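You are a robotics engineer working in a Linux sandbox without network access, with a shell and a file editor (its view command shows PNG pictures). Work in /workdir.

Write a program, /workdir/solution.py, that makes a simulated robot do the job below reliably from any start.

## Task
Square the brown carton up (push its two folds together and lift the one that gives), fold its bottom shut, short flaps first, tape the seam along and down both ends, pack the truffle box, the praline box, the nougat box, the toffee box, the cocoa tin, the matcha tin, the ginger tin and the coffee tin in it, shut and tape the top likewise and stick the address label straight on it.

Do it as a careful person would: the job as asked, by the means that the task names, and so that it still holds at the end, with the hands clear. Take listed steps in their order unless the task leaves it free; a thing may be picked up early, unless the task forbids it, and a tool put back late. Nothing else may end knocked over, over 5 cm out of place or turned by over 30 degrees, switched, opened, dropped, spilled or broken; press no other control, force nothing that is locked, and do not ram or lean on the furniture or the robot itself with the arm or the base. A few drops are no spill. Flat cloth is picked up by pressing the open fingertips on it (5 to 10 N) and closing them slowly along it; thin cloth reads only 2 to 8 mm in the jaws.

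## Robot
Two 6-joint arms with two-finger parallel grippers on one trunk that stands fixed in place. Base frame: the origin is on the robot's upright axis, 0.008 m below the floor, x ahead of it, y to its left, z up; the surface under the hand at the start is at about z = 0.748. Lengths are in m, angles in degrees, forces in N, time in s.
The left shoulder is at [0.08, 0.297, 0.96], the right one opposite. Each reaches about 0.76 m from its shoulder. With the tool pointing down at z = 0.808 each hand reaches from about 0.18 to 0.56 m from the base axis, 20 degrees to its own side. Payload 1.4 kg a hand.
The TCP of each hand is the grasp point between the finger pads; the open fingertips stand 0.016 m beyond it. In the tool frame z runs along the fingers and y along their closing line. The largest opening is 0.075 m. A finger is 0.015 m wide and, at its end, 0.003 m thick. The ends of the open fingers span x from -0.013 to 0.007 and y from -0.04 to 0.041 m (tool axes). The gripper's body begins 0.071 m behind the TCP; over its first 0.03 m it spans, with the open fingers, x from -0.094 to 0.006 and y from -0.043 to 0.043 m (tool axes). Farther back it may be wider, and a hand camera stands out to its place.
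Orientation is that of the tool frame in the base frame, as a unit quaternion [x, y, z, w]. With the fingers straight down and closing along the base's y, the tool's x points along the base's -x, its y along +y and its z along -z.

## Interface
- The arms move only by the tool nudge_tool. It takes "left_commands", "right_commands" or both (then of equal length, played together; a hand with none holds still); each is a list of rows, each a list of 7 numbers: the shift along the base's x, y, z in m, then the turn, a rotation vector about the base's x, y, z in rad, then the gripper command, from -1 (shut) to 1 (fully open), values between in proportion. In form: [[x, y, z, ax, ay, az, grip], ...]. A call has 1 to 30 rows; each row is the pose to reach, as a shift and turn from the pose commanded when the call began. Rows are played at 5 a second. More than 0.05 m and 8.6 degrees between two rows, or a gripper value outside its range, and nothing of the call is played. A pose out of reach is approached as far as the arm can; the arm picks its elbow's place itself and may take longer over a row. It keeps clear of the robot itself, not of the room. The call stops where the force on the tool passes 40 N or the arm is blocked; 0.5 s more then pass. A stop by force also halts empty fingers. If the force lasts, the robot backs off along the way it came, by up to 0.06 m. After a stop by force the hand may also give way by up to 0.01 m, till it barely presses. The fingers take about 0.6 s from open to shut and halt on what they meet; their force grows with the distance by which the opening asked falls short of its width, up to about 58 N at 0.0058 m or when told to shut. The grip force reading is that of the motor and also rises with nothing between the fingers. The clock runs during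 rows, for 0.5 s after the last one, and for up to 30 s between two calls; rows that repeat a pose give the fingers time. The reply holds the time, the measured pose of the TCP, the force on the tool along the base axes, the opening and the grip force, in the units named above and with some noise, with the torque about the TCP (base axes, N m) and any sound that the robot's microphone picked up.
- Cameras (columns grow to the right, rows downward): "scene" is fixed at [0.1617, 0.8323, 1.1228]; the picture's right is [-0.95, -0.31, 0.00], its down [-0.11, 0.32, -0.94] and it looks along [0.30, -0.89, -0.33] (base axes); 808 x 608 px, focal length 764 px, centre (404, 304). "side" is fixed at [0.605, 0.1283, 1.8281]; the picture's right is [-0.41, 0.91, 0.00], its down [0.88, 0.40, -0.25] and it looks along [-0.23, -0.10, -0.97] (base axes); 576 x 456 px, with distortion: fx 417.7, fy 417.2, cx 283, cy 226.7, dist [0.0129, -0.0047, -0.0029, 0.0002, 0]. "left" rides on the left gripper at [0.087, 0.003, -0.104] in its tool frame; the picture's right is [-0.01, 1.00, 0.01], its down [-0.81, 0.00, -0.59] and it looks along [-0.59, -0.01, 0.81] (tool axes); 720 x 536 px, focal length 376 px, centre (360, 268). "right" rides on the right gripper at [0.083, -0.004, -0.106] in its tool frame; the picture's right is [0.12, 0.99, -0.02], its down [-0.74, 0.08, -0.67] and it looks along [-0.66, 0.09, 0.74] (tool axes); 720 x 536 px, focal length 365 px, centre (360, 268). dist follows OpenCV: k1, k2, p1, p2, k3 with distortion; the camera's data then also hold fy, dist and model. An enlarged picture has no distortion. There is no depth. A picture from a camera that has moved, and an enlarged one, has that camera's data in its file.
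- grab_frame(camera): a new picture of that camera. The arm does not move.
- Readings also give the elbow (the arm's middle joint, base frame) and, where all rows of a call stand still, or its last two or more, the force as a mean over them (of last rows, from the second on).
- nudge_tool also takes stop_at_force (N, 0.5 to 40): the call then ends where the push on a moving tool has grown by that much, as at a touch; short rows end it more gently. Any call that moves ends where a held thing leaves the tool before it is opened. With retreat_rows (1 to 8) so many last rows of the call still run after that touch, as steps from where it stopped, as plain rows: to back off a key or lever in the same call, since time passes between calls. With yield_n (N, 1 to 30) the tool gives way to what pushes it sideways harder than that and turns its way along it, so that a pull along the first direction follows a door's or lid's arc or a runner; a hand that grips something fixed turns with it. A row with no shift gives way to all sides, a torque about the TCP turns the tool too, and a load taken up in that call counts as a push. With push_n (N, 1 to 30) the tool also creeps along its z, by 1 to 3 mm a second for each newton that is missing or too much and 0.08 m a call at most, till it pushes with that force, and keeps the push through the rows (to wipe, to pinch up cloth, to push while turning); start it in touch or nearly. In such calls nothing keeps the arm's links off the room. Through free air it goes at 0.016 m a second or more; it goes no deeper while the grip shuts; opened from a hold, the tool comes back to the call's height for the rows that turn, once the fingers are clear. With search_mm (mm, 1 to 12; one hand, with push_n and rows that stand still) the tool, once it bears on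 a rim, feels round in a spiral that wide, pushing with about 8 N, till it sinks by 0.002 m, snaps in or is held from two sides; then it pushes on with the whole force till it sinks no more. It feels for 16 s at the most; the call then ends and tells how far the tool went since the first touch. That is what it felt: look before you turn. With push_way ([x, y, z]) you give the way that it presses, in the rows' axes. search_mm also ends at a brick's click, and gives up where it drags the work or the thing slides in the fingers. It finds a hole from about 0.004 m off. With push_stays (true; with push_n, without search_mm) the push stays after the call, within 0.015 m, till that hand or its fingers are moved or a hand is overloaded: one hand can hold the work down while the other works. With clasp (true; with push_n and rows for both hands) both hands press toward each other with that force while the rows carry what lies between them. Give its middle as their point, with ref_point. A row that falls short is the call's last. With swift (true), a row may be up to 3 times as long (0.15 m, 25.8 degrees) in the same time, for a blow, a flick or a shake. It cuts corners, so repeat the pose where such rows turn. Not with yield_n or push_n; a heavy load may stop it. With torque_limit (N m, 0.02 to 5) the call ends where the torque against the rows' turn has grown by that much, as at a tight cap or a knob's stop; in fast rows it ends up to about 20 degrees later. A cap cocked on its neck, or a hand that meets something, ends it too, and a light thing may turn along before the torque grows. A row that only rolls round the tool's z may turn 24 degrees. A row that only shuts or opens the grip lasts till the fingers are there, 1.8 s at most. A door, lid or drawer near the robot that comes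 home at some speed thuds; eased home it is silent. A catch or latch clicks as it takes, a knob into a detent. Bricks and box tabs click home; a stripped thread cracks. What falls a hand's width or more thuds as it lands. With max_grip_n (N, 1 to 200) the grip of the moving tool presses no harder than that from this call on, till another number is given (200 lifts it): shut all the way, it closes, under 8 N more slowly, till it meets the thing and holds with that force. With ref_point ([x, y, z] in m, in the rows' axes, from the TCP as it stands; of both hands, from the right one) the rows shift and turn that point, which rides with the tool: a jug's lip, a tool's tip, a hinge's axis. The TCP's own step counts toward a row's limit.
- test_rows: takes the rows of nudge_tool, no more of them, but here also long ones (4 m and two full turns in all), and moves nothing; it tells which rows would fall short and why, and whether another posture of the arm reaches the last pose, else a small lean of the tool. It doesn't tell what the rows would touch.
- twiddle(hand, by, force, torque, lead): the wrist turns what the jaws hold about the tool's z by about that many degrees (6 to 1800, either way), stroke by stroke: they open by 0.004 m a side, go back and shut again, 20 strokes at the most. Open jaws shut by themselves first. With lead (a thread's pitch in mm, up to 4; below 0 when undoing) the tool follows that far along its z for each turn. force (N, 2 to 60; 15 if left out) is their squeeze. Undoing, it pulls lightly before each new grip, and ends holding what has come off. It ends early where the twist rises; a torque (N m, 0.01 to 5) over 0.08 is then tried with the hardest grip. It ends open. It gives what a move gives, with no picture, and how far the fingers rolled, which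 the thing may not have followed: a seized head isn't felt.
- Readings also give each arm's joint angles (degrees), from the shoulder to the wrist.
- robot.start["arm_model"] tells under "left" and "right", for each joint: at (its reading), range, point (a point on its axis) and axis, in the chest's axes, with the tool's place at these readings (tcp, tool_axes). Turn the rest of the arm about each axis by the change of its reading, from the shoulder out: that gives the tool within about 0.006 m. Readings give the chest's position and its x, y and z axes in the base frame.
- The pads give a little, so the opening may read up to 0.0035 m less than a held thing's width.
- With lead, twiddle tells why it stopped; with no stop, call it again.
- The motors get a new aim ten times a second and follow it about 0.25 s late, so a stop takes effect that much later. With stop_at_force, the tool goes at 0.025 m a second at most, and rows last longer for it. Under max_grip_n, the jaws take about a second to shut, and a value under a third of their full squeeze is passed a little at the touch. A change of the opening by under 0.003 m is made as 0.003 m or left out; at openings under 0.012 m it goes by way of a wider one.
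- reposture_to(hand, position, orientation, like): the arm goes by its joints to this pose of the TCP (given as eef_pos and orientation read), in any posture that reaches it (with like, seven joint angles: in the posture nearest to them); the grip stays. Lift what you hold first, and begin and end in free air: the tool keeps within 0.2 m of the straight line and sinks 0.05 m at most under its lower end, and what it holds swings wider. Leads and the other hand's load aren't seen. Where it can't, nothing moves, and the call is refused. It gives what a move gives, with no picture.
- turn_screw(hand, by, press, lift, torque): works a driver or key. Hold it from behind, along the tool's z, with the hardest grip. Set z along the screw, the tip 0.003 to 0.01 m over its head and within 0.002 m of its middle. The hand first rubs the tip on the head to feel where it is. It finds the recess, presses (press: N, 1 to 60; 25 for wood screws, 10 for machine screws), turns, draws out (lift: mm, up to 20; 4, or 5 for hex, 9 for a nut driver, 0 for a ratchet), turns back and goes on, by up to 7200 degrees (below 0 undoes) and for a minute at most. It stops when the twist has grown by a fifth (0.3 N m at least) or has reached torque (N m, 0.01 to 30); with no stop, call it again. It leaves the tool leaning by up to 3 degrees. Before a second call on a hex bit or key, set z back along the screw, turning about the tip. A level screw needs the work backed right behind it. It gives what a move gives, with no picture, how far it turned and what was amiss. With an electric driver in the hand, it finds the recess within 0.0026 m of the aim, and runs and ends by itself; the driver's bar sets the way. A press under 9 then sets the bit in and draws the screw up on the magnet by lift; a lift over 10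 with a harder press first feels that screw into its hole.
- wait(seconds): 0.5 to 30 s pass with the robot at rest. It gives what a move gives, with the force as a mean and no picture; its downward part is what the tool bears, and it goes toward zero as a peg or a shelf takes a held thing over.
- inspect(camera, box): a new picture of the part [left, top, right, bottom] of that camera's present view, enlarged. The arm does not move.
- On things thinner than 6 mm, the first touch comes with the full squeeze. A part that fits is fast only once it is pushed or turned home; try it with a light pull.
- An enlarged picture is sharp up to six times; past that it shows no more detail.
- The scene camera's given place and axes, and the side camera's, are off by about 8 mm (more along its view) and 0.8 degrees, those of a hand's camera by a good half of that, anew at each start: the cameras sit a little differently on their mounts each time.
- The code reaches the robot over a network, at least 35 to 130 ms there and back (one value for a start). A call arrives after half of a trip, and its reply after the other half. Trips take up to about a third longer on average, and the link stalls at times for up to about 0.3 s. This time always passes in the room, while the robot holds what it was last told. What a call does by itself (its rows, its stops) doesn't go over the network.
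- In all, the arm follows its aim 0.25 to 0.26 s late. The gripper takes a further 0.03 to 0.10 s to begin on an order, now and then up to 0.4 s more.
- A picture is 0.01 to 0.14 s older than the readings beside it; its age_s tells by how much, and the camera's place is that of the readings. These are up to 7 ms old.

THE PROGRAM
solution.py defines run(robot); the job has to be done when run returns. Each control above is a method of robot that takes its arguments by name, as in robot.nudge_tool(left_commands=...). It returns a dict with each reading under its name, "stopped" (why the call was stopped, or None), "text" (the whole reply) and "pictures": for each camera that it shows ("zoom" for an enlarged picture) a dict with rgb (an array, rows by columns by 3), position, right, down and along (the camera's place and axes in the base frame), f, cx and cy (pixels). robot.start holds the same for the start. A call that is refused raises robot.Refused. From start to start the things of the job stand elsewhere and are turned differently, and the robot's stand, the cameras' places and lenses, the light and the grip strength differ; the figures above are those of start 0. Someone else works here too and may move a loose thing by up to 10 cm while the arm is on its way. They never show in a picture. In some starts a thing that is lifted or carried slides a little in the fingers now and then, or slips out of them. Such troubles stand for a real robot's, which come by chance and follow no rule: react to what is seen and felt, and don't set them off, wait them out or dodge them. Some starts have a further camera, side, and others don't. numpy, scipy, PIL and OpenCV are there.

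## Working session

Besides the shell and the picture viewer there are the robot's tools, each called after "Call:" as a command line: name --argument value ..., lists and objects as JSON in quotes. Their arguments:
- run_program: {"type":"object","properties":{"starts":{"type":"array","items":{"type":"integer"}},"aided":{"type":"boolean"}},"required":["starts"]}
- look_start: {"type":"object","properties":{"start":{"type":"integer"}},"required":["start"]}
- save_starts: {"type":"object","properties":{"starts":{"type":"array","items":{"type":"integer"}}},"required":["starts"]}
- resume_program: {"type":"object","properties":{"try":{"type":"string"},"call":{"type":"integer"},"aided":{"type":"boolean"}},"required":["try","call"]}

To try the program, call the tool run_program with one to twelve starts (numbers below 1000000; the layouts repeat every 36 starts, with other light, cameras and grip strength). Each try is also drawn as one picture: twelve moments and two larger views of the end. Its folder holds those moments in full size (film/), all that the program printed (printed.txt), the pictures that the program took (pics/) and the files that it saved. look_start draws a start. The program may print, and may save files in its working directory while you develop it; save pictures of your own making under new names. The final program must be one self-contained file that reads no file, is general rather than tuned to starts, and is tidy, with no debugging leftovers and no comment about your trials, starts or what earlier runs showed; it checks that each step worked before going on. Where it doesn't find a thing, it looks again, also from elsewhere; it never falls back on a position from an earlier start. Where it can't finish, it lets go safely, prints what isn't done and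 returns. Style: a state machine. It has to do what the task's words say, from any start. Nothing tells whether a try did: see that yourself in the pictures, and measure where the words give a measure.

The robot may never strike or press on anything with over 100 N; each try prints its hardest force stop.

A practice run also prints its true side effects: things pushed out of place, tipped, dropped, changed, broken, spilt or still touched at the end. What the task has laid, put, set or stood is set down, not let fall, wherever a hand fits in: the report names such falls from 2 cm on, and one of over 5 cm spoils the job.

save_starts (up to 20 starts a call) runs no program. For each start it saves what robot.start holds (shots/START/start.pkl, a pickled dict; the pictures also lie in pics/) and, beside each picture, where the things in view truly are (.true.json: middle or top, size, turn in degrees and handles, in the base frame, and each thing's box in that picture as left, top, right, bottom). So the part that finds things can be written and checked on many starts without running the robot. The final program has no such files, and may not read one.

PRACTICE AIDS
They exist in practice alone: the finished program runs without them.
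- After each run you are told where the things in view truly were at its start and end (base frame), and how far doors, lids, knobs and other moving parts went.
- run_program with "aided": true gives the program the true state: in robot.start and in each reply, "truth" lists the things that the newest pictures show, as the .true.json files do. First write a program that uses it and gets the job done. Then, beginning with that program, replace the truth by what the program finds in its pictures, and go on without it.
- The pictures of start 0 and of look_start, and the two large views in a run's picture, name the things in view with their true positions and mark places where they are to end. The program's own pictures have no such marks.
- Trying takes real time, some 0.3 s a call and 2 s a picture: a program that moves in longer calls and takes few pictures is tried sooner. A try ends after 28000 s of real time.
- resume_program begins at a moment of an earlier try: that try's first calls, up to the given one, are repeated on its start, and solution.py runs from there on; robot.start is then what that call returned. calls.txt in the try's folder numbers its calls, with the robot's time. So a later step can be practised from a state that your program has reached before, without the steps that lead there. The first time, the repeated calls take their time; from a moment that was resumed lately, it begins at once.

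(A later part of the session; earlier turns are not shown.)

```bash
cd /workdir; cat src/90_work.py
```

```text
# ---------------------------------------------------------------- working on the carton

FLOOR = BOARD - WALL
PLACES = [(Box, x, y, FLOOR) for x in (-.033, .033) for y in (.02, -.02)] + [(Tin, x, 0, FLOOR) for x in (-.033, .033)] + [
    (Tin, 0, y, FLOOR + Good.HEIGHT) for y in (.039, -.039)]
PACKING_RANGE, SHUTTING_RANGE = ((.42, .05), -120), (((.43, -.125), -47), ((.475, -.125), -47))


def tilts(place):
    """The tilts of the hand at which it fits between the short flaps, with a good at this place."""
    return (11, 13) if place[1] else (-8, -4)


class Worker(Mover):
    """Squares, folds, tapes, tips, packs and labels."""

    # where the work is done

    def either(self, plan, carton, least=0.):
        return finest(plan.best(arm, carton.pose, self.surroundings(), None, least) for arm in self.arms)

    def holding(self, carton, grip=gun_grip(True)):
        """The left hand's steps while the gun goes along: it holds the flaps shut, then the carton steady."""
        steps = []
        for plan, part, wider in ((shutting_plan(), TAPING[:4], 0), (dab_plan(*STEADY), TAPING[3:], .025)):
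            hand = np.vstack([hand_balls(Arm.FULL) + (0, 0, 0, wider), self.gun.balls(grip.inv())])
            gun = Step(1, self.right, [rolling(grip, *k).within(carton.pose) for k in part], hand)
            steps.append(plan.best(self.left, carton.pose, self.fixed(), gun.swept))
        return steps

    def fit_for_taping(self, carton, least=0.):
        merit = self.room_for(carton)
        if merit > least:
            merit = min(merit, taping_plan().best(self.right, carton.pose, self.fixed(), None, least).merit)
        return min(merit, *(step.merit for step in self.holding(carton))) if merit > least else merit

    def fit_for_shutting(self, carton, least=0.):
        """How well the hands can fold and tape a carton that stands like this."""
        merit = self.fit_for_taping(carton, least)
        for plan in [*map(edge_plan, ENDS + SIDES), *map(squeeze_plan, ENDS)]:
            if merit > least:
                merit = min(merit, self.either(plan, carton, least).merit)
        return merit

    def packing(self, carton, place, tilt, least=0.):
        return packing_plan(tilt, *place[1:], place[0] is Box).best(self.left, carton.pose, self.surroundings(), None, least)

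    def fit_for_packing(self, carton, least=0.):
        merit = self.room_for(carton)
        for place in PLACES:
            if merit > least:
                merit = min(merit, finest(self.packing(carton, place, tilt, least / 2.5) for tilt in tilts(place)).merit * 2.5)
        return merit

    def work_place(self, carton, packing):
        """The best place for the carton to be shut in, or packed in. It is best amid the range that the arms allow."""
        fitness, (middle, usual), (far, turn) = (self.fit_for_packing, PACKING_RANGE, (2, 600)) if packing else (
            self.fit_for_shutting, SHUTTING_RANGE[carton.closed], (.25, 40))
        others, choices = np.vstack([self.gun.balls(self.gun.pose)[::4, :3]] + [good.pose.p for good in self.goods if not good.packed]), []
        for foot, change in product(self.grid((.28, .58), (-.22, .3), .015), np.linspace(-1, 1, 9) * (40 if packing else 12)):
            crowd = (Block(flat(foot, usual + change), (LONG / 2, SHORT / 2, 1)).distance(others) < .05).sum()
            choices.append((1 - .05 * crowd - norm(foot[:2] - middle) / far - abs(change) / turn, (foot, usual + change)))
        place = pick_best(choices, lambda place, least: fitness(carton.placed(*place), least), .6)
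        check(place, 'there is no place to work on the carton')
        return carton.placed(*place)

    # squaring

    def squaring(self, blocks):
        """Both hands' steps, and the carton as it will lie after them."""
        carton = self.carton
        fold = carton.pose @ (vec(-LONG / 2, 0, -WALL / 2) - heading(carton.corner) * SHORT / 2)
        base, start = flat((*fold[:2], self.table.z), carton.pose.yaw), round(carton.corner) if carton.corner > 6 else 2
        options = [[squaring_plan(arm.side, off, start).best(arm, base, self.table.blocks(.011) + blocks[1:]) for arm in self.arms]
                   for off in (0, -.02, .02, -.035, .035)]
        return (max(options, key=lambda steps: round(min(step.merit for step in steps) * 4 + .4)),
                carton.changed(None, 75).placed(base @ (X * .18), base.yaw, True))

    def course(self):
        """The room that it takes to square the flat carton, stand it up and work on it."""
        steps, carton = self.squaring(self.fixed())
        check(min(step.merit for step in steps) > 0, 'the hands do not reach the folds')
        parts = [*steps, carton]
        while carton.lying:
            carton, steps, stages = self.next_rest(carton, self.places[0])
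            parts += steps + stages
            check(len(parts) < 25, 'there is no way to stand the carton up')
        for a, b in zip([carton] + self.places, self.places):
            parts += [between(a.facing(b.pose.yaw), b, share) for share in (.25, .5, .75, 1)]
        return np.vstack([zone_of(*parts, wider=.012), [(*self.feeder.pose @ (-X * far), .03) for far in (.05, .09, .13)]])

    def open_up(self, harder):
        """Push the two folds together, lift the right one, and bend the walls over so that they stay up."""
        carton, (left, right) = self.carton, self.arms
        steps, opened = self.squaring(self.fixed())
        check(min(step.merit for step in steps) > 0, 'the hands do not reach the folds')
        self.make_room(zone_of(*steps))
        self.approach(*steps, opening=0)
        self.confirm_carton()
        ways = {step.arm: step.aims for step in steps}
        if carton.corner < 6:
            self.go({arm: (way[1] + Z * (self.table.z - (way[1].pose @ way[1].at)[2] - .004)).exerting(-Z * 4)
                     for arm, way in ways.items()}, speed=.03, hold=2)
            ways = {arm: [aim + Z * ((arm.pose @ arm.aim.at)[2] - self.table.z) for aim in way] for arm, way in ways.items()}
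        self.go({arm: way[1] for arm, way in ways.items()}, speed=.03, hold=1)
        self.settle(left, right, tolerance=.001)
        along = carton.pose.R[:, 0]
        self.go({arm: way[2].exerting() + along * arm.side * .006 for arm, way in ways.items()}, speed=.03, hold=1)
        for first, last, share in ((2, 3, .35), (2, 4, harder), (4, 7, 1)):
            self.go({arm: [aim.exerting(aim.force * share) for aim in way[first:last]] for arm, way in ways.items()}, speed=.035, hold=1)
            if abs((left.lag() - right.lag()) @ along) > .025:
                self.go({arm: [aim.exerting() for aim in way[last - 1::-1]] for arm, way in ways.items()}, speed=.05)
                raise Trouble('the folds did not give')
        self.go({arm: way[7:] for arm, way in ways.items()}, speed=.045, hold=15)
        self.go({right: [*ways[right][:-len(BENDING) - 1:-1], ways[right][-len(BENDING)] + along * .1]}, speed=.04)
        self.carton, self.likely = opened, [carton, opened.changed(None, 35).placed(opened.foot, carton.pose.yaw, True)]
        self.back_off({left: -left.aim.pose.R[:, 2] * .03, right: Z * .05})

    def shearing(self, target, sides, shift, turn, least=0.):
        """Both hands' steps that shear the tube past square by two flaps and bring it back to a target, and its stages."""
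        carton, steps = self.carton, []
        over, last = (139, 94) if carton.corner < 90 else (75, 87)
        start, end = (np.r_[k.foot, k.pose.yaw, corner] for k, corner in ((carton, carton.corner), (target, last)))
        middle = np.r_[end[:3] + shift, end[3] + turn, over]
        stages = [carton.changed(None, k[4]).placed(k[:3], k[3]) for k in (start, *np.linspace(start, middle, 5), *np.linspace(middle, end, 4)[1:])]
        merit, model = min(map(self.room_for, stages[3:])) * 2, Carton(corner=round(carton.corner))
        for arm, side in zip(self.arms, sides):
            if merit <= least:
                return [Step()], stages
            frames = [stage.hinge(side)[0] @ model.hinge(side)[0].inv() for stage in stages]
            other = Step(1, self.left, steps[0].aims[:2], steps[0].hand).swept if steps else None
            steps.append(pinch_plan(side, model.corner, (0,) * 8).best(arm, frames, self.surroundings(), other, least))
            merit = min(merit, steps[-1].merit)
        steps[0].merit = min(merit, ease(gap_between(*(step.balls for step in steps)).min())) if merit > 0 else merit
        return steps, stages

    def true_up(self, target):
        """Bend the standing tube's creases till it stays square, and set it at a target. Tells whether the hands could."""
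        choices = [(1 - math.hypot(x, y) * 2 - abs(turn + 30) / 300, (sides, vec(x, y, 0), turn)) for sides, x, y, turn in product(
            (('back', 'right'), ('back', 'front'), ('left', 'right'), ('left', 'front')), (-.04, 0, .04), (-.04, 0, .04), (0, -15, -30, -45))]
        choice = pick_best(choices, lambda choice, least: self.shearing(target, *choice, least)[0][0].merit, .7)
        if not choice:
            return False
        steps, stages = self.shearing(target, *choice)
        self.make_room(zone_of(*steps, *stages))
        self.pinch(*steps)
        self.carton, self.likely = stages[-1], [self.carton]
        self.go({step.arm: step.aims[2:6] for step in steps}, speed=.07, spin=25, hold=5)
        self.go({step.arm: step.aims[6:] for step in steps}, speed=.06, spin=20, hold=2)
        self.unpinch(*self.arms)
        return True

    # folding

    def bend(self, side):
        """Press a flap down by its free edge."""
        carton = self.carton
        step = self.either(edge_plan(side, round(carton.folds[side])), carton)
        check(step.merit > 0, f'the hands cannot get at the {side} flap')
        arm, (above, first, *way) = step.arm, step.aims
        self.approach(step, opening=0)
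        self.confirm_carton()
        self.go({arm: first.exerting(-Z * 2)}, speed=.03, hold=1)
        self.carton, self.likely = carton.changed(**{side: 65 if side in ENDS else 45}), [carton, carton.changed(**{side: 25})]
        jammed = False
        for i, aim in enumerate(way):
            lag = arm.lag()
            jammed = lag[2] < (-.018 if i < len(way) - 3 else -.03)
            if jammed:
                break
            lag[2] *= i > 2
            arm.urge(.8 * lag)
            self.go({arm: aim}, speed=.05, hold=1)
        arm.relax()
        self.go({arm: [arm.aim.exerting(), arm.aim.exerting() + Z * (above.pose.p[2] - arm.aim.pose.p[2])]}, speed=.045)
        return not jammed

    def crease(self, side, opening):
        """Squeeze a short flap against its wall, so that it stays down."""
        step = self.either(squeeze_plan(side), self.carton)
        check(step.merit > 0, f'the hands cannot get at the {side} flap')
        arm, aims = step.arm, step.aims
        self.approach(step, opening=Arm.FULL)
        self.confirm_carton()
        self.go({arm: aims[1:3]}, speed=.05, hold=1)
        check(norm(arm.lag()) < .02, f'the jaws do not get over the {side} wall')
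        for width in (.05, .03, opening, opening):
            self.go({arm: aims[3].exerting(opening=width)}, hold=3, max_grip_n=200)
        self.go({arm: [aim.exerting(opening=Arm.FULL) for aim in aims[2::-1]]}, speed=.035)
        self.carton, self.likely = self.carton.changed(**{side: 93}), [self.carton]

    # taping

    def press_roller(self, x, z, pitch, force):
        """Roll the gun to a point of the seam, pressing. The left hand pushes back against it."""
        left, right = self.arms
        aim = rolling(right.grip, x, z, pitch, force).within(self.carton.pose)
        backing, inward = left.aim.exerting(Z * left.aim.force[2] - aim.force * (.5, .5, 0)), unit(aim.force)
        right.urge(inward * (right.shift @ inward) * -.6)
        for _ in range(3):
            stopped, lag = self.go({right: aim, left: backing}, speed=.04, hold=1), right.lag()
            astray = lag - inward * (lag @ inward)
            check(not stopped and abs(lag @ inward) < .025 and norm(astray) < .035, 'the roller left its course')
            right.urge(astray * .5)
            if norm(astray) < .012:
                return
        raise Trouble('the roller is stuck')

    def float_roller(self, pitch, *points):
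        """Lead the roller through points close to the carton."""
        arm = self.right
        aims = [rolling(arm.grip, x, z, pitch).within(self.carton.pose) for x, z in points]
        self.go({arm: aims, self.left: self.left.aim.exerting(Z * self.left.aim.force[2])}, speed=.04, hold=1)
        for _ in range(4):
            if norm(arm.lag()) < .003:
                return
            arm.urge(arm.lag())
            self.play({arm: [arm.aim] * 2})
        check(norm(arm.lag()) < .008, 'the roller does not get round the edge')

    def shut_flaps(self, step):
        """The left hand comes down astride the gap between the long flaps and holds them shut."""
        carton, arm = self.carton, self.left
        gap = carton.pose.R[:, 1] * FLAP / 2 * (sin(carton.folds['front']) - sin(carton.folds['back']))
        aims = [aim + gap * share for aim, share in zip(step.aims, (1, 1, .5, 0, 0, 0))]
        self.approach(Step(1, arm, aims, step.hand), opening=Arm.FULL)
        self.confirm_carton()
        self.go({arm: aims[1:]}, speed=.04, hold=2)
        check(arm.lag()[2] > -.012, 'the long flaps do not shut')
        self.carton, self.likely = carton.changed(**SHUT), [carton]
        shut = self.confirm_carton(.02)
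        check(min(shut.folds[side] for side in SIDES) > 75, 'a long flap is not held down')
        self.carton = shut.changed(**SHUT)

    def roll_tape(self):
        """With the gun in the right hand: hold the long flaps shut and tape up one end, along the seam and down the other."""
        carton, (left, right), wide, high = self.carton, self.arms, AT_WALL + .005, ON_TOP + .004
        hold, steady = self.holding(carton, right.grip)
        check(min(hold.merit, steady.merit) > 0, 'the left hand cannot hold the flaps down')
        self.move(right, rolling(right.grip, *TAPING[0]).within(carton.pose).pose)
        check(right.width > Gun.WIDTHS[0], 'the tape gun slipped from the jaws')
        right.busy, self.heard = True, []
        self.shut_flaps(hold)
        self.float_roller(10, (wide, -TAB))
        for z in (-TAB, -.042, -.025, -.008):
            self.press_roller(AT_WALL, z, 10, -X * 5.5)
        check('rip' in self.heard, 'the tape does not run')
        self.float_roller(10, (wide, -.008), (wide, .01), (.122, high), (.104, high))
        for point in ((.104, ON_TOP, 10), TAPING[3]):
            self.press_roller(*point, -Z * 6)
        self.back_off({left: Z * .03})
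        self.dab(steady.aims[0].within(self.carton.pose @ carton.pose.inv()), 18)
        for point in (*TAPING[4:6], (-.08, ON_TOP, -42), TAPING[6]):
            self.press_roller(*point, -Z * 6)
        self.float_roller(-55, (-.1, high), (-.122, high), (-wide, .012))
        self.float_roller(-55, (-wide, -.01))
        for z in (-.01, -.026, -.042, -TAB):
            self.press_roller(-AT_WALL, z, -55, X * 6)
        self.cut_tape()
        self.back_off({left: Z * .03})
        self.move(left, raised(left, 45))
        self.back_off({right: Z * .08})
        right.busy = False

    def cut_tape(self):
        """Tip the gun onto its blade till the tape has parted, and draw it away."""
        (left, right), self.heard = self.arms, []
        for pitch, force in ((-47, 5), (-41, 6), (-40, 8), (-39, 10), (-38, 11)):
            if 'snap' not in self.heard:
                self.press_roller(-AT_WALL, -TAB, pitch, X * force)
        right.relax()
        self.go({right: rolling(right.grip, -AT_WALL - .03, -TAB, -40).within(self.carton.pose),
                 left: left.aim.exerting(Z * left.aim.force[2])}, speed=.04, hold=1)

    def bare_spots(self):
        """At how many places of its course the tape is seen to be missing. The right hand looks round the far end for that."""
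        carton, arm, end = self.carton, self.right, self.carton.hinge('right')[0]
        self.aim_camera(arm, end.p, lambda q: .06 * norm(q - arm.q) - unit(end.inv() @ arm.chain.pose(q) @ self.mounts[arm].p)[0])
        views, bare = [view for view in self.views if view.arm] + [self.look(arm)], 0
        for point, normal in [(vec(x, 0, BOARD), Z) for x in np.linspace(-.09, .09, 5)] + [
                (vec(side * (LONG / 2 + BOARD), 0, z), X * side) for side in (1, -1) for z in (-.018, -.036)]:
            points, contrasts = carton.pose @ (point + np.outer((-.05, -.04, .04, .05, -.012, -.006, .006, .012), Y)), []
            for view in views:
                pixels = view.project(points)
                if unit(view.pose.p - points[-1]) @ carton.pose.R @ normal > .35 and view.shows(points, pixels).all():
                    blueness = chroma(view.colours(pixels) * 170)[:, 1]
                    contrasts.append(np.median(blueness[:4]) - np.median(blueness[4:]))
            bare += max(contrasts, default=1) < .18
        return bare

    def dab(self, aim, force):
        """The left fingertips come down on a point and press."""
        self.travel({self.left: aim.pose + Z * .015}, self.blocks(), 0, .012)
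        self.settle(self.left)
        self.go({self.left: [aim.exerting(-Z * 2), aim.exerting(-Z * force)]}, speed=.04, hold=2)

    # turning the carton over

    def tipping(self, start, goal, least=0.):
        """Both hands' steps to lift the carton by two points off its middle and lay it on its side."""
        first, last = start.pose @ PIVOT, goal.pose @ vec(0, -PIVOT[1], -WALL - PIVOT[2])
        tall, ahead = math.hypot(SHORT / 2 + BOARD - PIVOT[1], WALL + FLAP + PIVOT[2]), -goal.pose.R[:, 2]
        foot = vec(*last[:2], self.table.z) - ahead * tall * .45
        points = [first, vec(*first[:2], self.table.z + tall + .004), foot + Z * (tall + .01)]
        points += [foot + tall * (Z * cos(a) + ahead * sin(a)) - Z * .004 for a in (5, 15, 27)] + [last - Z * .003]
        frames = [flat(point, (goal if i > 1 else start).pose.yaw) for i, point in enumerate(points)]
        return [pivot_plan(arm.side).best(arm, frames, self.surroundings(), None, least) for arm in self.arms]

    def tip_over(self, target):
        """Lay the carton, which stands on its open flaps, on its side with those toward the robot, or first slide it round for that."""
        start, model = self.carton, Carton(closed=True)

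        def merit(choice, least):
            goal = model.placed(*choice, True)
            value = self.room_for(goal)
            if value > least:
                value = min(value, *(step.merit for step in self.tipping(start, goal, least)))
            if value > least:
                value = min(value, self.fit_for_standing(goal, target, least))
            return value

        choices = [(1 - norm(foot - start.foot) * 2 - abs(turn) / 250, (foot + heading(start.pose.yaw + turn + 90) * .04, start.pose.yaw + turn))
                   for foot in self.grid((.3, .6), (-.2, .2), .03) for turn in range(-75, 16, 15)]
        choice = pick_best(choices, merit, .65)
        if start.pose.yaw > -60 and (not choice or merit(choice, 0) < .4):
            return self.slide(self.sliding_goal(start, lambda goal, _: (start.pose.yaw - goal.pose.yaw) / 50))
        check(choice, 'there is no room to turn the carton over')
        goal = model.placed(*choice, True)
        steps = self.tipping(start, goal)
        self.make_room(zone_of(goal, start.placed((start.foot + goal.foot) / 2, (start.pose.yaw + choice[1]) / 2)))
        inward = {step.arm: [step.arm.side * (goal if i > 1 else start).pose.R[:, 0] for i in range(7)] for step in steps}
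        self.approach(*(Step(1, step.arm, [step.aims[0] + inward[step.arm][0] * -.02]) for step in steps), opening=0)
        self.confirm_carton()
        self.go({step.arm: [step.aims[0], step.aims[0].exerting(inward[step.arm][0] * 8)] for step in steps}, speed=.04, hold=2)
        self.carton, self.likely = goal, [start]
        self.go({step.arm: [aim.exerting(way * 8 + Z * .45) for aim, way in zip(step.aims, inward[step.arm])] for step in steps},
                speed=.05, spin=15, hold=2)
        self.go({step.arm: [step.aims[-1], step.aims[-1] + inward[step.arm][-1] * -.025] for step in steps}, speed=.04)

    # packing

    def enter(self, place, tilt, opening=None):
        """Bring the left hand over a place in the carton. Returns its aims, for the carton as it is seen from there."""
        step = self.packing(self.carton, place, tilt)
        check(step.merit > 0, 'the hand does not get into the carton')
        self.approach(step, opening=opening)
        thought, self.carton = self.carton, self.confirm_carton(.025)
        return [aim.within(self.carton.pose @ thought.pose.inv()) for aim in step.aims]

    def thread(self, aims):
        """Lead the left hand through aims one by one, making up for what it strays sideways."""
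        for aim in aims:
            self.go({self.left: aim}, speed=.07, hold=1)
            self.left.urge(self.left.lag() * (.6, .6, 0))

    def stow(self, good, place, tilt):
        """Put a good in its place in the carton."""
        arm = self.left
        self.take_good(good, self.picking(good, tilt, OFF_MIDDLE))
        self.lift(arm)
        aims = self.enter(place, tilt)
        check(arm.width > good.WIDTHS[0], f'the {good.name} slipped from the jaws')
        self.thread(aims[:4] + [aims[4] + Z * .02])
        if arm.lag()[2] < -.01:
            self.blocked[place] += 1
            if self.blocked[place] < 3:
                self.thread(aims[3::-1])
                raise Trouble(f'something lies where the {good.name} is to go')
        else:
            self.go({arm: aims[4] + Z * (.004 + arm.lag()[2])}, speed=.04, hold=1)
        self.release(arm, arm.width + .009)
        good.packed = True
        self.thread(aims[5:6])
        self.shove(aims)

    def shove(self, aims):
        """Push a box that the hand is over against the long wall, and leave the carton."""
        if aims[6:]:
            self.jaws(self.left, 0)
            self.thread(aims[6:8])
            self.go({self.left: aims[8]}, speed=.04, hold=1)
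            self.left.relax()
            self.go({self.left: aims[8].toward(aims[7], .5)}, speed=.06)
        self.thread(aims[3::-1])

    # labelling

    def labelling(self, carton, least=0.):
        """A merit; the steps that take the label, lay it on a long flap and hold it there; its place on the carton and in the jaws."""
        blocks, best = self.surroundings(), (least,)
        for skew, turn in product(range(-60, 31, 15), (1, -1)):
            take = label_plan(skew * turn, turn, False).best(self.right, self.feeder.pose + Z * (Feeder.HEIGHT + .002), blocks + carton.blocks())
            worth = min(take.merit * 1.4, 1) * (1.6 - abs(skew) / 200)
            for place in (flat((0, y, BOARD), yaw) for y, yaw in product((-.04, .04), (180, 0)) if worth > 0):
                lay = label_plan(skew * turn, turn, True).best(self.right, carton.pose @ place, blocks + carton.blocks(SIDES), None, best[0] / worth)
                if lay.merit > 0:
                    hold = dab_plan(tuple((place @ (X * .035))[:2].round(3))).best(self.left, carton.pose, blocks, lay.swept)
                    if worth * min(lay.merit, hold.merit) > best[0]:
                        best = worth * min(lay.merit, hold.merit), take, lay, hold, place, label_grip(skew * turn, turn, 0, 0)
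        return best

    def take_label(self, step):
        arm = self.right
        self.aim_camera(arm, self.feeder.pose.p + Z * Feeder.HEIGHT, lambda q: norm(q - arm.solve(step.aims[0].pose)[0]))
        slip = self.confirm(self.feeder, arm)
        near, there, *off = (aim.within(slip) for aim in step.aims)
        self.approach(Step(1, arm, [near, there], step.hand), opening=.036)
        self.go({arm: there}, speed=.04, hold=1)
        check(norm(arm.lag()) < .008, 'the jaws do not get onto the label')
        self.settle(arm, tries=2)
        self.play({arm: [there.exerting(opening=opening) for opening in (.028, .02, .012, 0, 0, 0, 0)]}, max_grip_n=200)
        self.go({arm: off}, speed=.04, hold=1)

    def stick_label(self, take, lay, hold, place, grip):
        """Take the label from its feeder, lay it on the carton and press it down."""
        left, right = self.arms
        if not right.held:
            self.take_label(take)
            right.held, right.grip = Label('label'), grip
        self.move(right, lay.aims[0].pose + Z * .02)
        self.go({right: lay.aims[0]}, speed=.04, hold=1)
        self.settle(right)
        self.go({right: lay.aims[1:-3]}, speed=.03, hold=1)
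        right.held, right.busy = None, True
        self.dab(hold.aims[0], 6)
        self.jaws(right, .012, hold=3)
        self.go({right: lay.aims[-3:]}, speed=.03)
        left.busy, right.busy = True, False
        self.move(right, raised(right, -35))
        left.busy = False
        for along in (.018, 0, -.018, -.038):
            self.back_off({left: Z * .025})
            press = dab_plan(tuple((place @ (X * along))[:2].round(3))).best(left, self.carton.pose, self.surroundings())
            check(press.merit > 0, 'the hand cannot press the label down')
            self.dab(press.aims[0], 6)
        self.back_off({left: Z * .025})
```

```bash
cd /workdir; cat src/7_cell.py src/91_job.py
```

```text
# ---------------------------------------------------------------- knowing where things are

TABLE_ABOUT = .745


def check(condition, trouble):
    if not condition:
        raise Trouble(trouble)


def spread(Q, first, count):
    """So many postures that differ most from each other, in a short order."""
    chosen = [first]
    for _ in range(count):
        chosen.append(Q[np.min([np.linalg.norm((Q - q) * (1, 1, 1, 1, 1.3, .6), axis=1) for q in chosen], 0).argmax()])
    order = [chosen.pop(0)]
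    while chosen:
        order.append(chosen.pop(int(np.argmin([np.abs(q - order[-1]).max() for q in chosen]))))
    return order[1:]


def raised(arm, yaw, lean=0, out=.27, z=1.):
    """A pose well above the table, at a bearing from the arm's base."""
    return Pose(vec(*arm.chain.base[:2], z) + heading(yaw) * out, rot(Z, yaw) @ rot(Y, -lean) @ DOWN)


class Cell(Rig):
    """The robot, with what it has seen of the things around it."""

    def __init__(self, robot):
        super().__init__(robot, robot.start['arm_model'])
        self.goods, self.gun, self.feeder, self.card = all_goods(), Gun('tape gun'), Feeder('label feeder'), Card('card')
        self.table, self.carton, self.likely, self.views, self.scene_error = None, None, [], [], Pose()
        self.mounts = {arm: View(robot.start['pictures'][arm.name], [], arm).mount for arm in self.arms}

    def loose(self):
        """The things that stand on the table and may be put elsewhere."""
        things = [good for good in self.goods if not good.packed] + [self.gun]
        return [thing for thing in things if thing.pose and thing not in (self.left.held, self.right.held)]

    def fixed(self):
        return [block for thing in (self.table, self.feeder, self.card) if thing.pose for block in thing.blocks()]

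    def blocks(self, *without):
        return self.fixed() + [block for thing in self.loose() + [self.carton] if thing not in without for block in thing.blocks()]

    def look(self, arm=None):
        """A new picture from a hand's camera, or from the scene camera."""
        camera = arm.name if arm else 'scene'
        view = View(self.call('grab_frame', camera=camera)['pictures'][camera], self.arms, arm)
        if not arm:
            view.pose = view.given @ self.scene_error
        return view

    def viewpoints(self, arm, target, distances, blocks, steep=.5):
        """Postures in which the hand's camera sees a point over its fingers."""
        mount = self.mounts[arm]
        sight = mount.R @ unit(vec(0, -.25, 1))
        R = ATTITUDES[(ATTITUDES @ sight)[:, 2] < -steep]
        P = np.vstack([target - R @ (mount.p + sight * distance) for distance in distances])
        Q, margin = arm.chain.solve_all(P, np.tile(R, (len(distances), 1, 1)))
        Q = Q[margin > 10]
        Q = Q[self.space(arm, blocks, Arm.FULL, bool(self.other(arm).held)).gaps(Q) > .018] if len(Q) else Q
        check(len(Q), f'the {arm.name} hand finds no place to look from')
        return Q

    def aim_camera(self, arm, target, cost):
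        """Bring a hand to the posture of least cost from which it sees a point."""
        self.move(arm, arm.chain.pose(min(self.viewpoints(arm, target, (.22, .3), self.blocks()), key=cost)), Arm.FULL)

    def overview(self):
        """Pictures of the whole table."""
        views, low = [], [Block(Pose((.6, 0, TABLE_ABOUT)), (.45, .9, .11))]
        for how in [(yaw, 0, .3, 1.) for yaw in (35, 0, -35)] + [(yaw, 15, .32, 1.08) for yaw in (-30, -5, 25)]:
            self.travel({arm: raised(arm, *how) for arm in self.arms}, low, Arm.FULL)
            views += [self.look(arm) for arm in self.arms]
        return views + [self.look()], low

    def calibrate(self):
        """Find the flat carton, look at it from many postures and work out the errors of arms and cameras from that."""
        views, low = self.overview()
        brown, sheet = votes(views, BROWN, TABLE_ABOUT), oblong(-1, 1, -1, 1) * (LONG + SHORT, WALL + 2 * FLAP) / 2
        place, yaw, score = seek([(brown, filled(sheet * .95), 1), (brown, border(sheet * 1.12), -.5)], range(-150, -29, 3))
        check(score > .5, 'the flat carton is not in sight')
        low += [Block(Pose((place[0] + .37, 0, .9)), (.2, .6, .17)), Block(Pose((.5, 0, 1)), (.5, .015, .5))]
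        tours = [spread(self.viewpoints(arm, place + vec(0, arm.side * .06, TABLE_ABOUT), (.26, .31, .36), low, .55), arm.q, 8)
                 for arm in self.arms]
        for postures in zip(*tours):
            self.travel({arm: arm.chain.pose(q) for arm, q in zip(self.arms, postures)}, low[:2])
            views += [self.look(arm) for arm in self.arms]

        def cameras(x):
            errors = dict(zip(self.arms, x[4:34].reshape(2, -1)))
            return [v.arm.camera(v.read_q, v.mount, errors[v.arm]) if v.arm else v.given @ twist(x[34:]) for v in views]

        flat_carton, doubt = Carton(corner=2), np.r_[np.radians([1, .7, .7, 2, 2, 3]), np.repeat([.007, .004, .007], 3)]
        fit = Fit(lambda x: flat_carton.placed(x[:3], x[3], True).solids(), np.r_[place[:2], TABLE_ABOUT, yaw, np.zeros(36)],
                  np.r_[.03, .03, .015, 5, doubt, doubt, .006, .006, [.012] * 4], views, (45, 30, 18, 10, 6, 4, 3), 16, cameras)
        check(fit.share > .5, 'the pictures of the flat carton do not agree')
        for arm, errors in zip(self.arms, fit.x[4:34].reshape(2, -1)):
            arm.calibrate(errors)
        for view, pose in zip(views, cameras(fit.x)):
            view.pose = pose
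        self.scene_error, self.carton = twist(fit.x[34:]), flat_carton.placed(fit.x[:3], fit.x[3], True)
        self.table = Table(views, fit.x[2])
        return views

    def find(self, thing, views):
        """Seek a thing on the table. A good is sought where nothing else stands and two pictures show it."""
        allowed, points = self.table.inside(CELLS) > -.03, CELLS + Z * (self.table.z + .02)
        if isinstance(thing, Good):
            allowed &= sum(view.shows(points, view.project(points)) for view in views) > 1
            for block in [block for other in self.loose() if other is not thing for block in other.blocks()]:
                allowed &= block.distance(points) > .012
        return thing.find(views, self.table.z, allowed)

    def search(self, thing, arm, around):
        """Look for a thing from several sides."""
        views = []
        for q in spread(self.viewpoints(arm, around, (.32, .4), self.blocks()), arm.q, 4):
            self.move(arm, arm.chain.pose(q), Arm.FULL)
            views += [self.look(arm)] + [self.look()] * (not views)
            if len(views) > 2 and self.find(thing, views):
                return
        raise Trouble(f'the {thing.name} is not to be found')

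    def relocate(self, thing, arm, guess):
        """Measure a thing from a hand, and search for it if it is not near a guess. Tells whether it was."""
        thing.pose = guess
        there = thing.refine([self.look(arm)], guess)
        if not there:
            self.search(thing, arm, guess.p)
        return there

    def confirm(self, thing, arm):
        """Measure a thing from the hand that is about to take it. Returns how it lies against where it was thought to."""
        thought = thing.pose
        if not self.relocate(thing, arm, thought):
            raise Moved(f'the {thing.name} was not where it had been')
        if norm(thing.pose.p - thought.p) > .015 or angle(thing.pose.R, thought.R) > 12:
            raise Moved(f'the {thing.name} has shifted')
        return thing.pose @ thought.inv()

    def fit_carton(self, views, guess):
        """How well the pictures bear out a carton near a guess (over 1 where they do), that carton and the cameras' places."""
        def carton(x):
            return guess.changed(None, x[4], **dict(zip(guess.folds, x[5:]))).placed(x[:3], x[3], guess.lying)

        fit = Fit(lambda x: carton(x).solids(), [*guess.middle[:2], self.table.z, guess.pose.yaw, guess.corner, *guess.folds.values()],
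                  [.02, .02, .002, 8, .01 if guess.closed else 12, 6, 6, 6, 6], views, (36, 24, 16, 10, 6, 4, 3))
        return fit.overlap(BROWN) + .4 * fit.share, carton(fit.x), fit.cameras

    def seek_carton(self, views):
        """Guesses of the carton anywhere on the table, standing or lying."""
        carton, guesses = self.carton, []
        for lying, corner in ((False, 90), (True, 90)) if carton.closed else ((False, 75), (True, 75), (True, 35), (True, 3)):
            model = carton.changed(None, corner).placed(vec(0, 0, 0), 0, lying)
            high = model.points().max(0)
            brown, outline = votes(views, BROWN, self.table.z + high[2] * .6), oblong(-1, 1, -1, 1) * high[:2]
            for yaws in np.arange(-180, 0, 6).reshape(3, -1):
                place, yaw, _ = seek([(brown, filled(outline * .85), 1), (brown, border(outline * 1.2), -.5)], yaws,
                                     self.table.inside(CELLS) > 0)
                guesses.append(model.placed(place + Z * self.table.z, carton.pose.yaw + wrap(yaw - carton.pose.yaw, 180), lying))
        return guesses

    def see_carton(self, *others):
        """Look at the carton from both sides and measure it, beginning at the thought state and at other likely ones."""
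        target, arms = self.carton.points().mean(0), [arm for arm in self.arms if not arm.held]
        blocks = self.blocks() + [Block(Pose((.5, np.clip(target[1], -.08, .08), 1)), (.5, .03, .5))]
        for outward, enough in ((-5, 1.04), (20, 1)):
            goals = {}
            for arm in arms:
                Q, usual = self.viewpoints(arm, target, (.36, .42), blocks), arm.solve(raised(arm, arm.side * outward, 20, .3, 1.1))[0]
                goals[arm] = arm.chain.pose(Q[np.linalg.norm((Q - usual) * (2, 1, 1, 1, 1, .5), axis=1).argmin()])
            self.travel(goals, self.blocks(), Arm.FULL)
            *_, scene = views = [self.look(arm) for arm in arms] + [self.look()]
            scene.doubt = scene.doubt * (1 + len(arms))
            fits = [self.fit_carton(views, guess) for guess in (self.carton, *others)]
            if max(fit[0] for fit in fits) < 1.13:
                fits += [self.fit_carton(views, guess) for guess in self.seek_carton(views)]
                fits.append(self.fit_carton(views, max(fits, key=lambda fit: fit[0])[1]))
            quality, carton, cameras = max(fits, key=lambda fit: fit[0])
            if quality > enough:
                self.carton, self.views, self.scene_error = carton, views, scene.given.inv() @ cameras[scene]
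                scene.pose = cameras[scene]
                return carton
        raise Trouble('the carton is not to be made out')

    def confirm_carton(self, within=.014):
        """With the hands where they are, make sure that the carton has stayed in its place. Returns it as it is seen."""
        quality, carton, _ = self.fit_carton([self.look(arm) for arm in self.arms if arm.held is not self.gun] + [self.look()], self.carton)
        if quality < .97 or np.abs(carton.points() - self.carton.points())[:, :2].max() > within:
            raise Moved('the carton has shifted')
        return carton.placed(vec(*carton.foot[:2], self.table.z), carton.pose.yaw, carton.lying)

    def move(self, arm, pose, opening=None, swept=None):
        """Bring one hand to a pose. The other one makes way if it is idle."""
        other, goals = self.other(arm), {arm: pose}
        swept = swept or arm.balls(arm.solve(pose)[0], arm.hand(opening))
        if not other.busy and gap_between(swept, other.balls())[0] < .02:
            goals[other] = raised(other, other.side * 35)
        self.travel(goals, self.blocks(), {arm: opening})

    def approach(self, *steps, opening=None):
        """Bring hands to where their steps begin."""
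        if len(steps) == 1:
            self.move(steps[0].arm, steps[0].aims[0].pose, opening, steps[0].swept)
        else:
            self.travel({step.arm: step.aims[0].pose for step in steps}, self.blocks(), opening)
        self.settle(*(step.arm for step in steps))


# ---------------------------------------------------------------- the job

class Job(Worker):
    """The state machine. Each state does one step, or finds it done, and names the next state."""
    STEPS = ('squaring the carton', 'folding its bottom', 'taping its bottom', 'packing the goods', 'folding its top',
             'taping its top', 'sticking the label on')
    WAY_OUT = {'give_up': 'clear_hands', 'return_gun': 'clear_hands', 'clear_hands': None}

    def __init__(self, robot):
        super().__init__(robot)
        self.state, self.done, self.visits, self.failures = 'survey', 0, Counter(), Counter()
        self.resume, self.given_up, self.creased, self.jams = None, False, set(), 0

    @property
    def stage(self):
        """What visits and failures are counted by."""
        return self.state, self.done, sum(good.packed for good in self.goods)

    def observe(self):
        likely, self.likely = self.likely, []
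        return self.see_carton(*likely)

    @property
    def place(self):
        """Where the carton is to stand for the step at hand."""
        return self.places[np.clip(self.done - 2, 0, 2)]

    def set_right(self, fitness):
        """Slide the carton back to its place if it has strayed too far. Tells whether it had."""
        strayed = fitness(self.carton) < .35 * fitness(self.place)
        if strayed:
            self.slide(self.carton.placed(self.place.foot, self.place.pose.yaw))
            self.observe()
        return strayed

    def survey(self):
        views = self.calibrate()
        missing = [thing for thing in [self.card, self.feeder, self.gun, *self.goods] if not self.find(thing, views)]
        for thing in missing:
            arm = self.left if isinstance(thing, Good) else self.right
            if thing is not self.card:
                self.search(thing, arm, self.carton.foot + vec(.05, arm.side * .33, 0))
        return 'prepare'

    def prepare(self):
        """While the carton lies flat, put the gun and the goods out of the way of the work."""
        self.places = [self.work_place(Carton(closed=closed), packing) for closed, packing in ((False, False), (True, True), (True, False))]
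        zone = self.course()
        self.reserved = np.vstack([zone, zone_of(*self.places, wider=.06)])
        if self.make_room(zone):
            return 'prepare'
        if not self.gun_turned:
            self.turn_gun(zone)
        return 'square'

    def square(self):
        carton = self.observe()
        if not carton.lying or carton.corner > 45:
            return 'stand'
        self.open_up(1.25 + .15 * min(self.failures[self.stage], 2))
        return 'square'

    def stand(self):
        """Bring the carton upright and square to where it can be shut."""
        carton = self.carton
        if carton.lying and carton.corner < 45:
            return 'square'
        if not carton.lying and abs(carton.corner - 90) < 6 and self.fit_for_shutting(carton) > .5 * self.fit_for_shutting(self.place):
            self.done, self.creased, self.jams = max(self.done, 1), set(), 0
            return 'fold'
        if carton.lying or carton.closed or not self.true_up(self.place):
            self.carry_toward(self.place)
        self.observe()
        return 'stand'

    def fold(self):
        carton = self.carton
        if carton.lying:
            return 'stand'
        if self.set_right(self.fit_for_shutting):
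            return 'fold'
        standing = [side for side, fold in carton.folds.items() if fold < (45 if side in ENDS else 36)]
        fresh = [side for side in ENDS if side not in self.creased and side not in standing]
        if standing and standing[0] in ENDS:
            self.bend(standing[0])
        elif fresh:
            self.crease(fresh[0], .012 if carton.closed or self.jams else .017)
            self.creased.add(fresh[0])
        elif not standing:
            self.done = 5 if carton.closed else 2
            return 'tape'
        elif not self.bend(standing[0]):
            self.creased, self.jams = set(), self.jams + 1
        self.observe()
        return 'fold'

    def tape(self):
        if self.set_right(self.fit_for_taping):
            return 'tape'
        self.make_room(zone_of(taping_plan().best(self.right, self.carton.pose, self.fixed())))
        if self.gun_step(self.gun.pose, True).merit <= 0:
            self.turn_gun()
        self.take_gun(True)
        self.roll_tape()
        return 'check_tape'

    def check_tape(self):
        if self.right.held:
            self.lay_gun(self.gun.pose)
        carton = self.observe()
        if min(carton.folds[side] for side in SIDES) < 78:
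            return 'fold'
        if self.bare_spots():
            print('The tape is missing in places.')
            if self.visits[self.stage] < 3 + self.failures[('tape', *self.stage[1:])]:
                return 'tape'
        self.done = 6 if carton.closed else 3
        return 'label' if carton.closed else 'gather'

    def gather(self):
        """Fetch the far goods while the carton is not in the arm's way."""
        far = [good for good in self.by_distance(self.goods) if norm((good.pose.p - self.left.chain.base)[:2]) > .52]
        if not far:
            return 'turn_over'
        self.shift_good(far[0], zone_of(self.place, wider=.02))
        return 'gather'

    def turn_over(self):
        if self.observe().closed:
            return 'set_up'
        self.tip_over(self.place)
        return 'turn_over'

    def set_up(self):
        """Bring the carton, open end up, to where it can be packed."""
        if not self.carton.lying and self.fit_for_packing(self.carton) > .65 * self.fit_for_packing(self.place):
            return 'pack'
        self.carry_toward(self.place)
        self.observe()
        return 'set_up'

    def pack(self):
        waiting = [good for good in self.goods if not good.packed]
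        if not waiting:
            self.observe()
            self.done = 4
            return 'stand'
        place = PLACES[-len(waiting)]
        goods = self.by_distance(good for good in waiting if isinstance(good, place[0]))
        merits = {tilt: self.packing(self.carton, place, tilt).merit for tilt in tilts(place)}
        if max(merits.values()) <= 0:
            return 'set_up'
        for beside in PLACES[:-len(waiting)] if self.blocked[place] else ():
            if beside[:2] == (Box, place[1]):
                aims = self.enter(beside, max(merits, key=merits.get), 0)
                self.thread(aims[:4])
                self.shove(aims)
        choices = [(merit, (good, tilt)) for tilt, merit in merits.items() if merit > .6 * max(merits.values())
                   for good in goods if not good.lying]
        choice = pick_best(choices, lambda choice, least: self.picking(*choice, OFF_MIDDLE, least=max(least, .3)).merit)
        if choice:
            self.stow(choice[0], place, choice[1])
        else:
            self.shift_good(goods[0])
        return 'pack'

    def label(self):
        merit, *how = self.labelling(self.observe())
        if merit < (.1 if self.visits[self.stage] > 2 else .4):
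            self.slide(self.sliding_goal(self.carton, lambda goal, least: self.labelling(goal, least)[0]))
            return 'label'
        self.stick_label(*how)
        carton, label = self.observe(), Label('label')
        check(label.refine(self.views, carton.pose @ how[3]), 'the label is not on the carton')
        if abs(wrap(label.pose.yaw - carton.pose.yaw, 180)) > 8:
            print('The label is stuck on askew.')
        self.done = 7
        return 'return_gun'

    @property
    def gun_is_back(self):
        home = self.gun_home
        return not home or not self.right.held and norm(self.gun.pose.p - home.p) < .04 and angle(self.gun.pose.R, home.R) < 23

    def return_gun(self):
        if self.gun_is_back:
            return 'clear_hands'
        pose, merit = self.home_for_gun(self.carton)
        if not self.right.held and self.gun_step(self.gun.pose, False).merit <= 0:
            self.turn_gun()
        elif merit > .3:
            if not self.right.held:
                self.take_gun(False)
            self.lay_gun(pose)
            self.confirm(self.gun, self.right)
        else:
            self.slide(self.sliding_goal(self.observe(), lambda goal, _: self.home_for_gun(goal)[1] * 1.5))
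            self.observe()
        return 'return_gun'

    def clear_hands(self):
        self.travel({arm: raised(arm, arm.side * 30) for arm in self.arms if not arm.held}, self.blocks(), Arm.FULL)
        return None

    def draw_back(self):
        """After a trouble: take all force off, let go of what is not carried, and raise the hands."""
        for arm in self.arms:
            arm.relax()
            arm.aim, arm.busy = Aim(arm.pose), False
            if arm.held and arm.width < arm.held.WIDTHS[0]:
                arm.held.dropped, arm.held = True, None
        self.go({arm: arm.aim.exerting(opening=None if arm.held else min(arm.width + .02, Arm.FULL)) for arm in self.arms}, hold=2)
        for arm in self.arms:
            start, other = arm.aim.pose, self.other(arm).balls()
            least = min(gap_between(arm.balls(), other)[0] - .005, -.005)
            way = list(takewhile(lambda pose: arm.reach(pose) > 0 and gap_between(arm.balls(arm.solve(pose)[0]), other)[0] > least, (
                start.back(.02 * (not arm.held)) + Z * z for z in np.linspace(0, max(TABLE_ABOUT + .22 - start.p[2], .05), 9))))
            if way:
                self.go({arm: way}, speed=.07)
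        return 'take_stock' if self.table and not self.given_up else self.resume

    def take_stock(self):
        if self.left.held:
            self.set_good_aside()
        self.observe()
        return self.resume

    def give_up(self):
        """Put down whatever the hands hold."""
        if self.left.held:
            self.set_good_aside()
        if self.right.held is self.gun:
            self.lay_gun(self.gun.pose)
        return 'return_gun' if self.table else None

    def step(self):
        """Do one state. One that fails is taken up again; one that keeps failing leads to the way out."""
        state, stage = self.state, self.stage
        self.visits[stage] += 1
        try:
            check(self.visits[stage] < 30, 'there is no headway')
            self.state = getattr(self, state)()
        except (Trouble, ValueError, ArithmeticError, cv2.error) as trouble:
            print(f'{state}: {trouble}')
            self.failures[stage] += 1
            if state not in ('draw_back', 'take_stock'):
                self.resume = 'check_tape' if state == 'tape' else state
            if self.failures[stage] > 5:
                self.resume, self.given_up = self.resume and self.WAY_OUT.get(self.resume, 'give_up'), True
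            self.state = self.resume if state == 'draw_back' else 'draw_back'

    def run(self):
        while self.state:
            self.step()
        left = self.STEPS[self.done:] + ('putting the tape gun back',) * (not self.gun_is_back)
        print('Not done: ' + ', '.join(left) + '.' if left else 'The carton is packed, taped and labelled.')


def run(robot):
    Job(robot).run()
```

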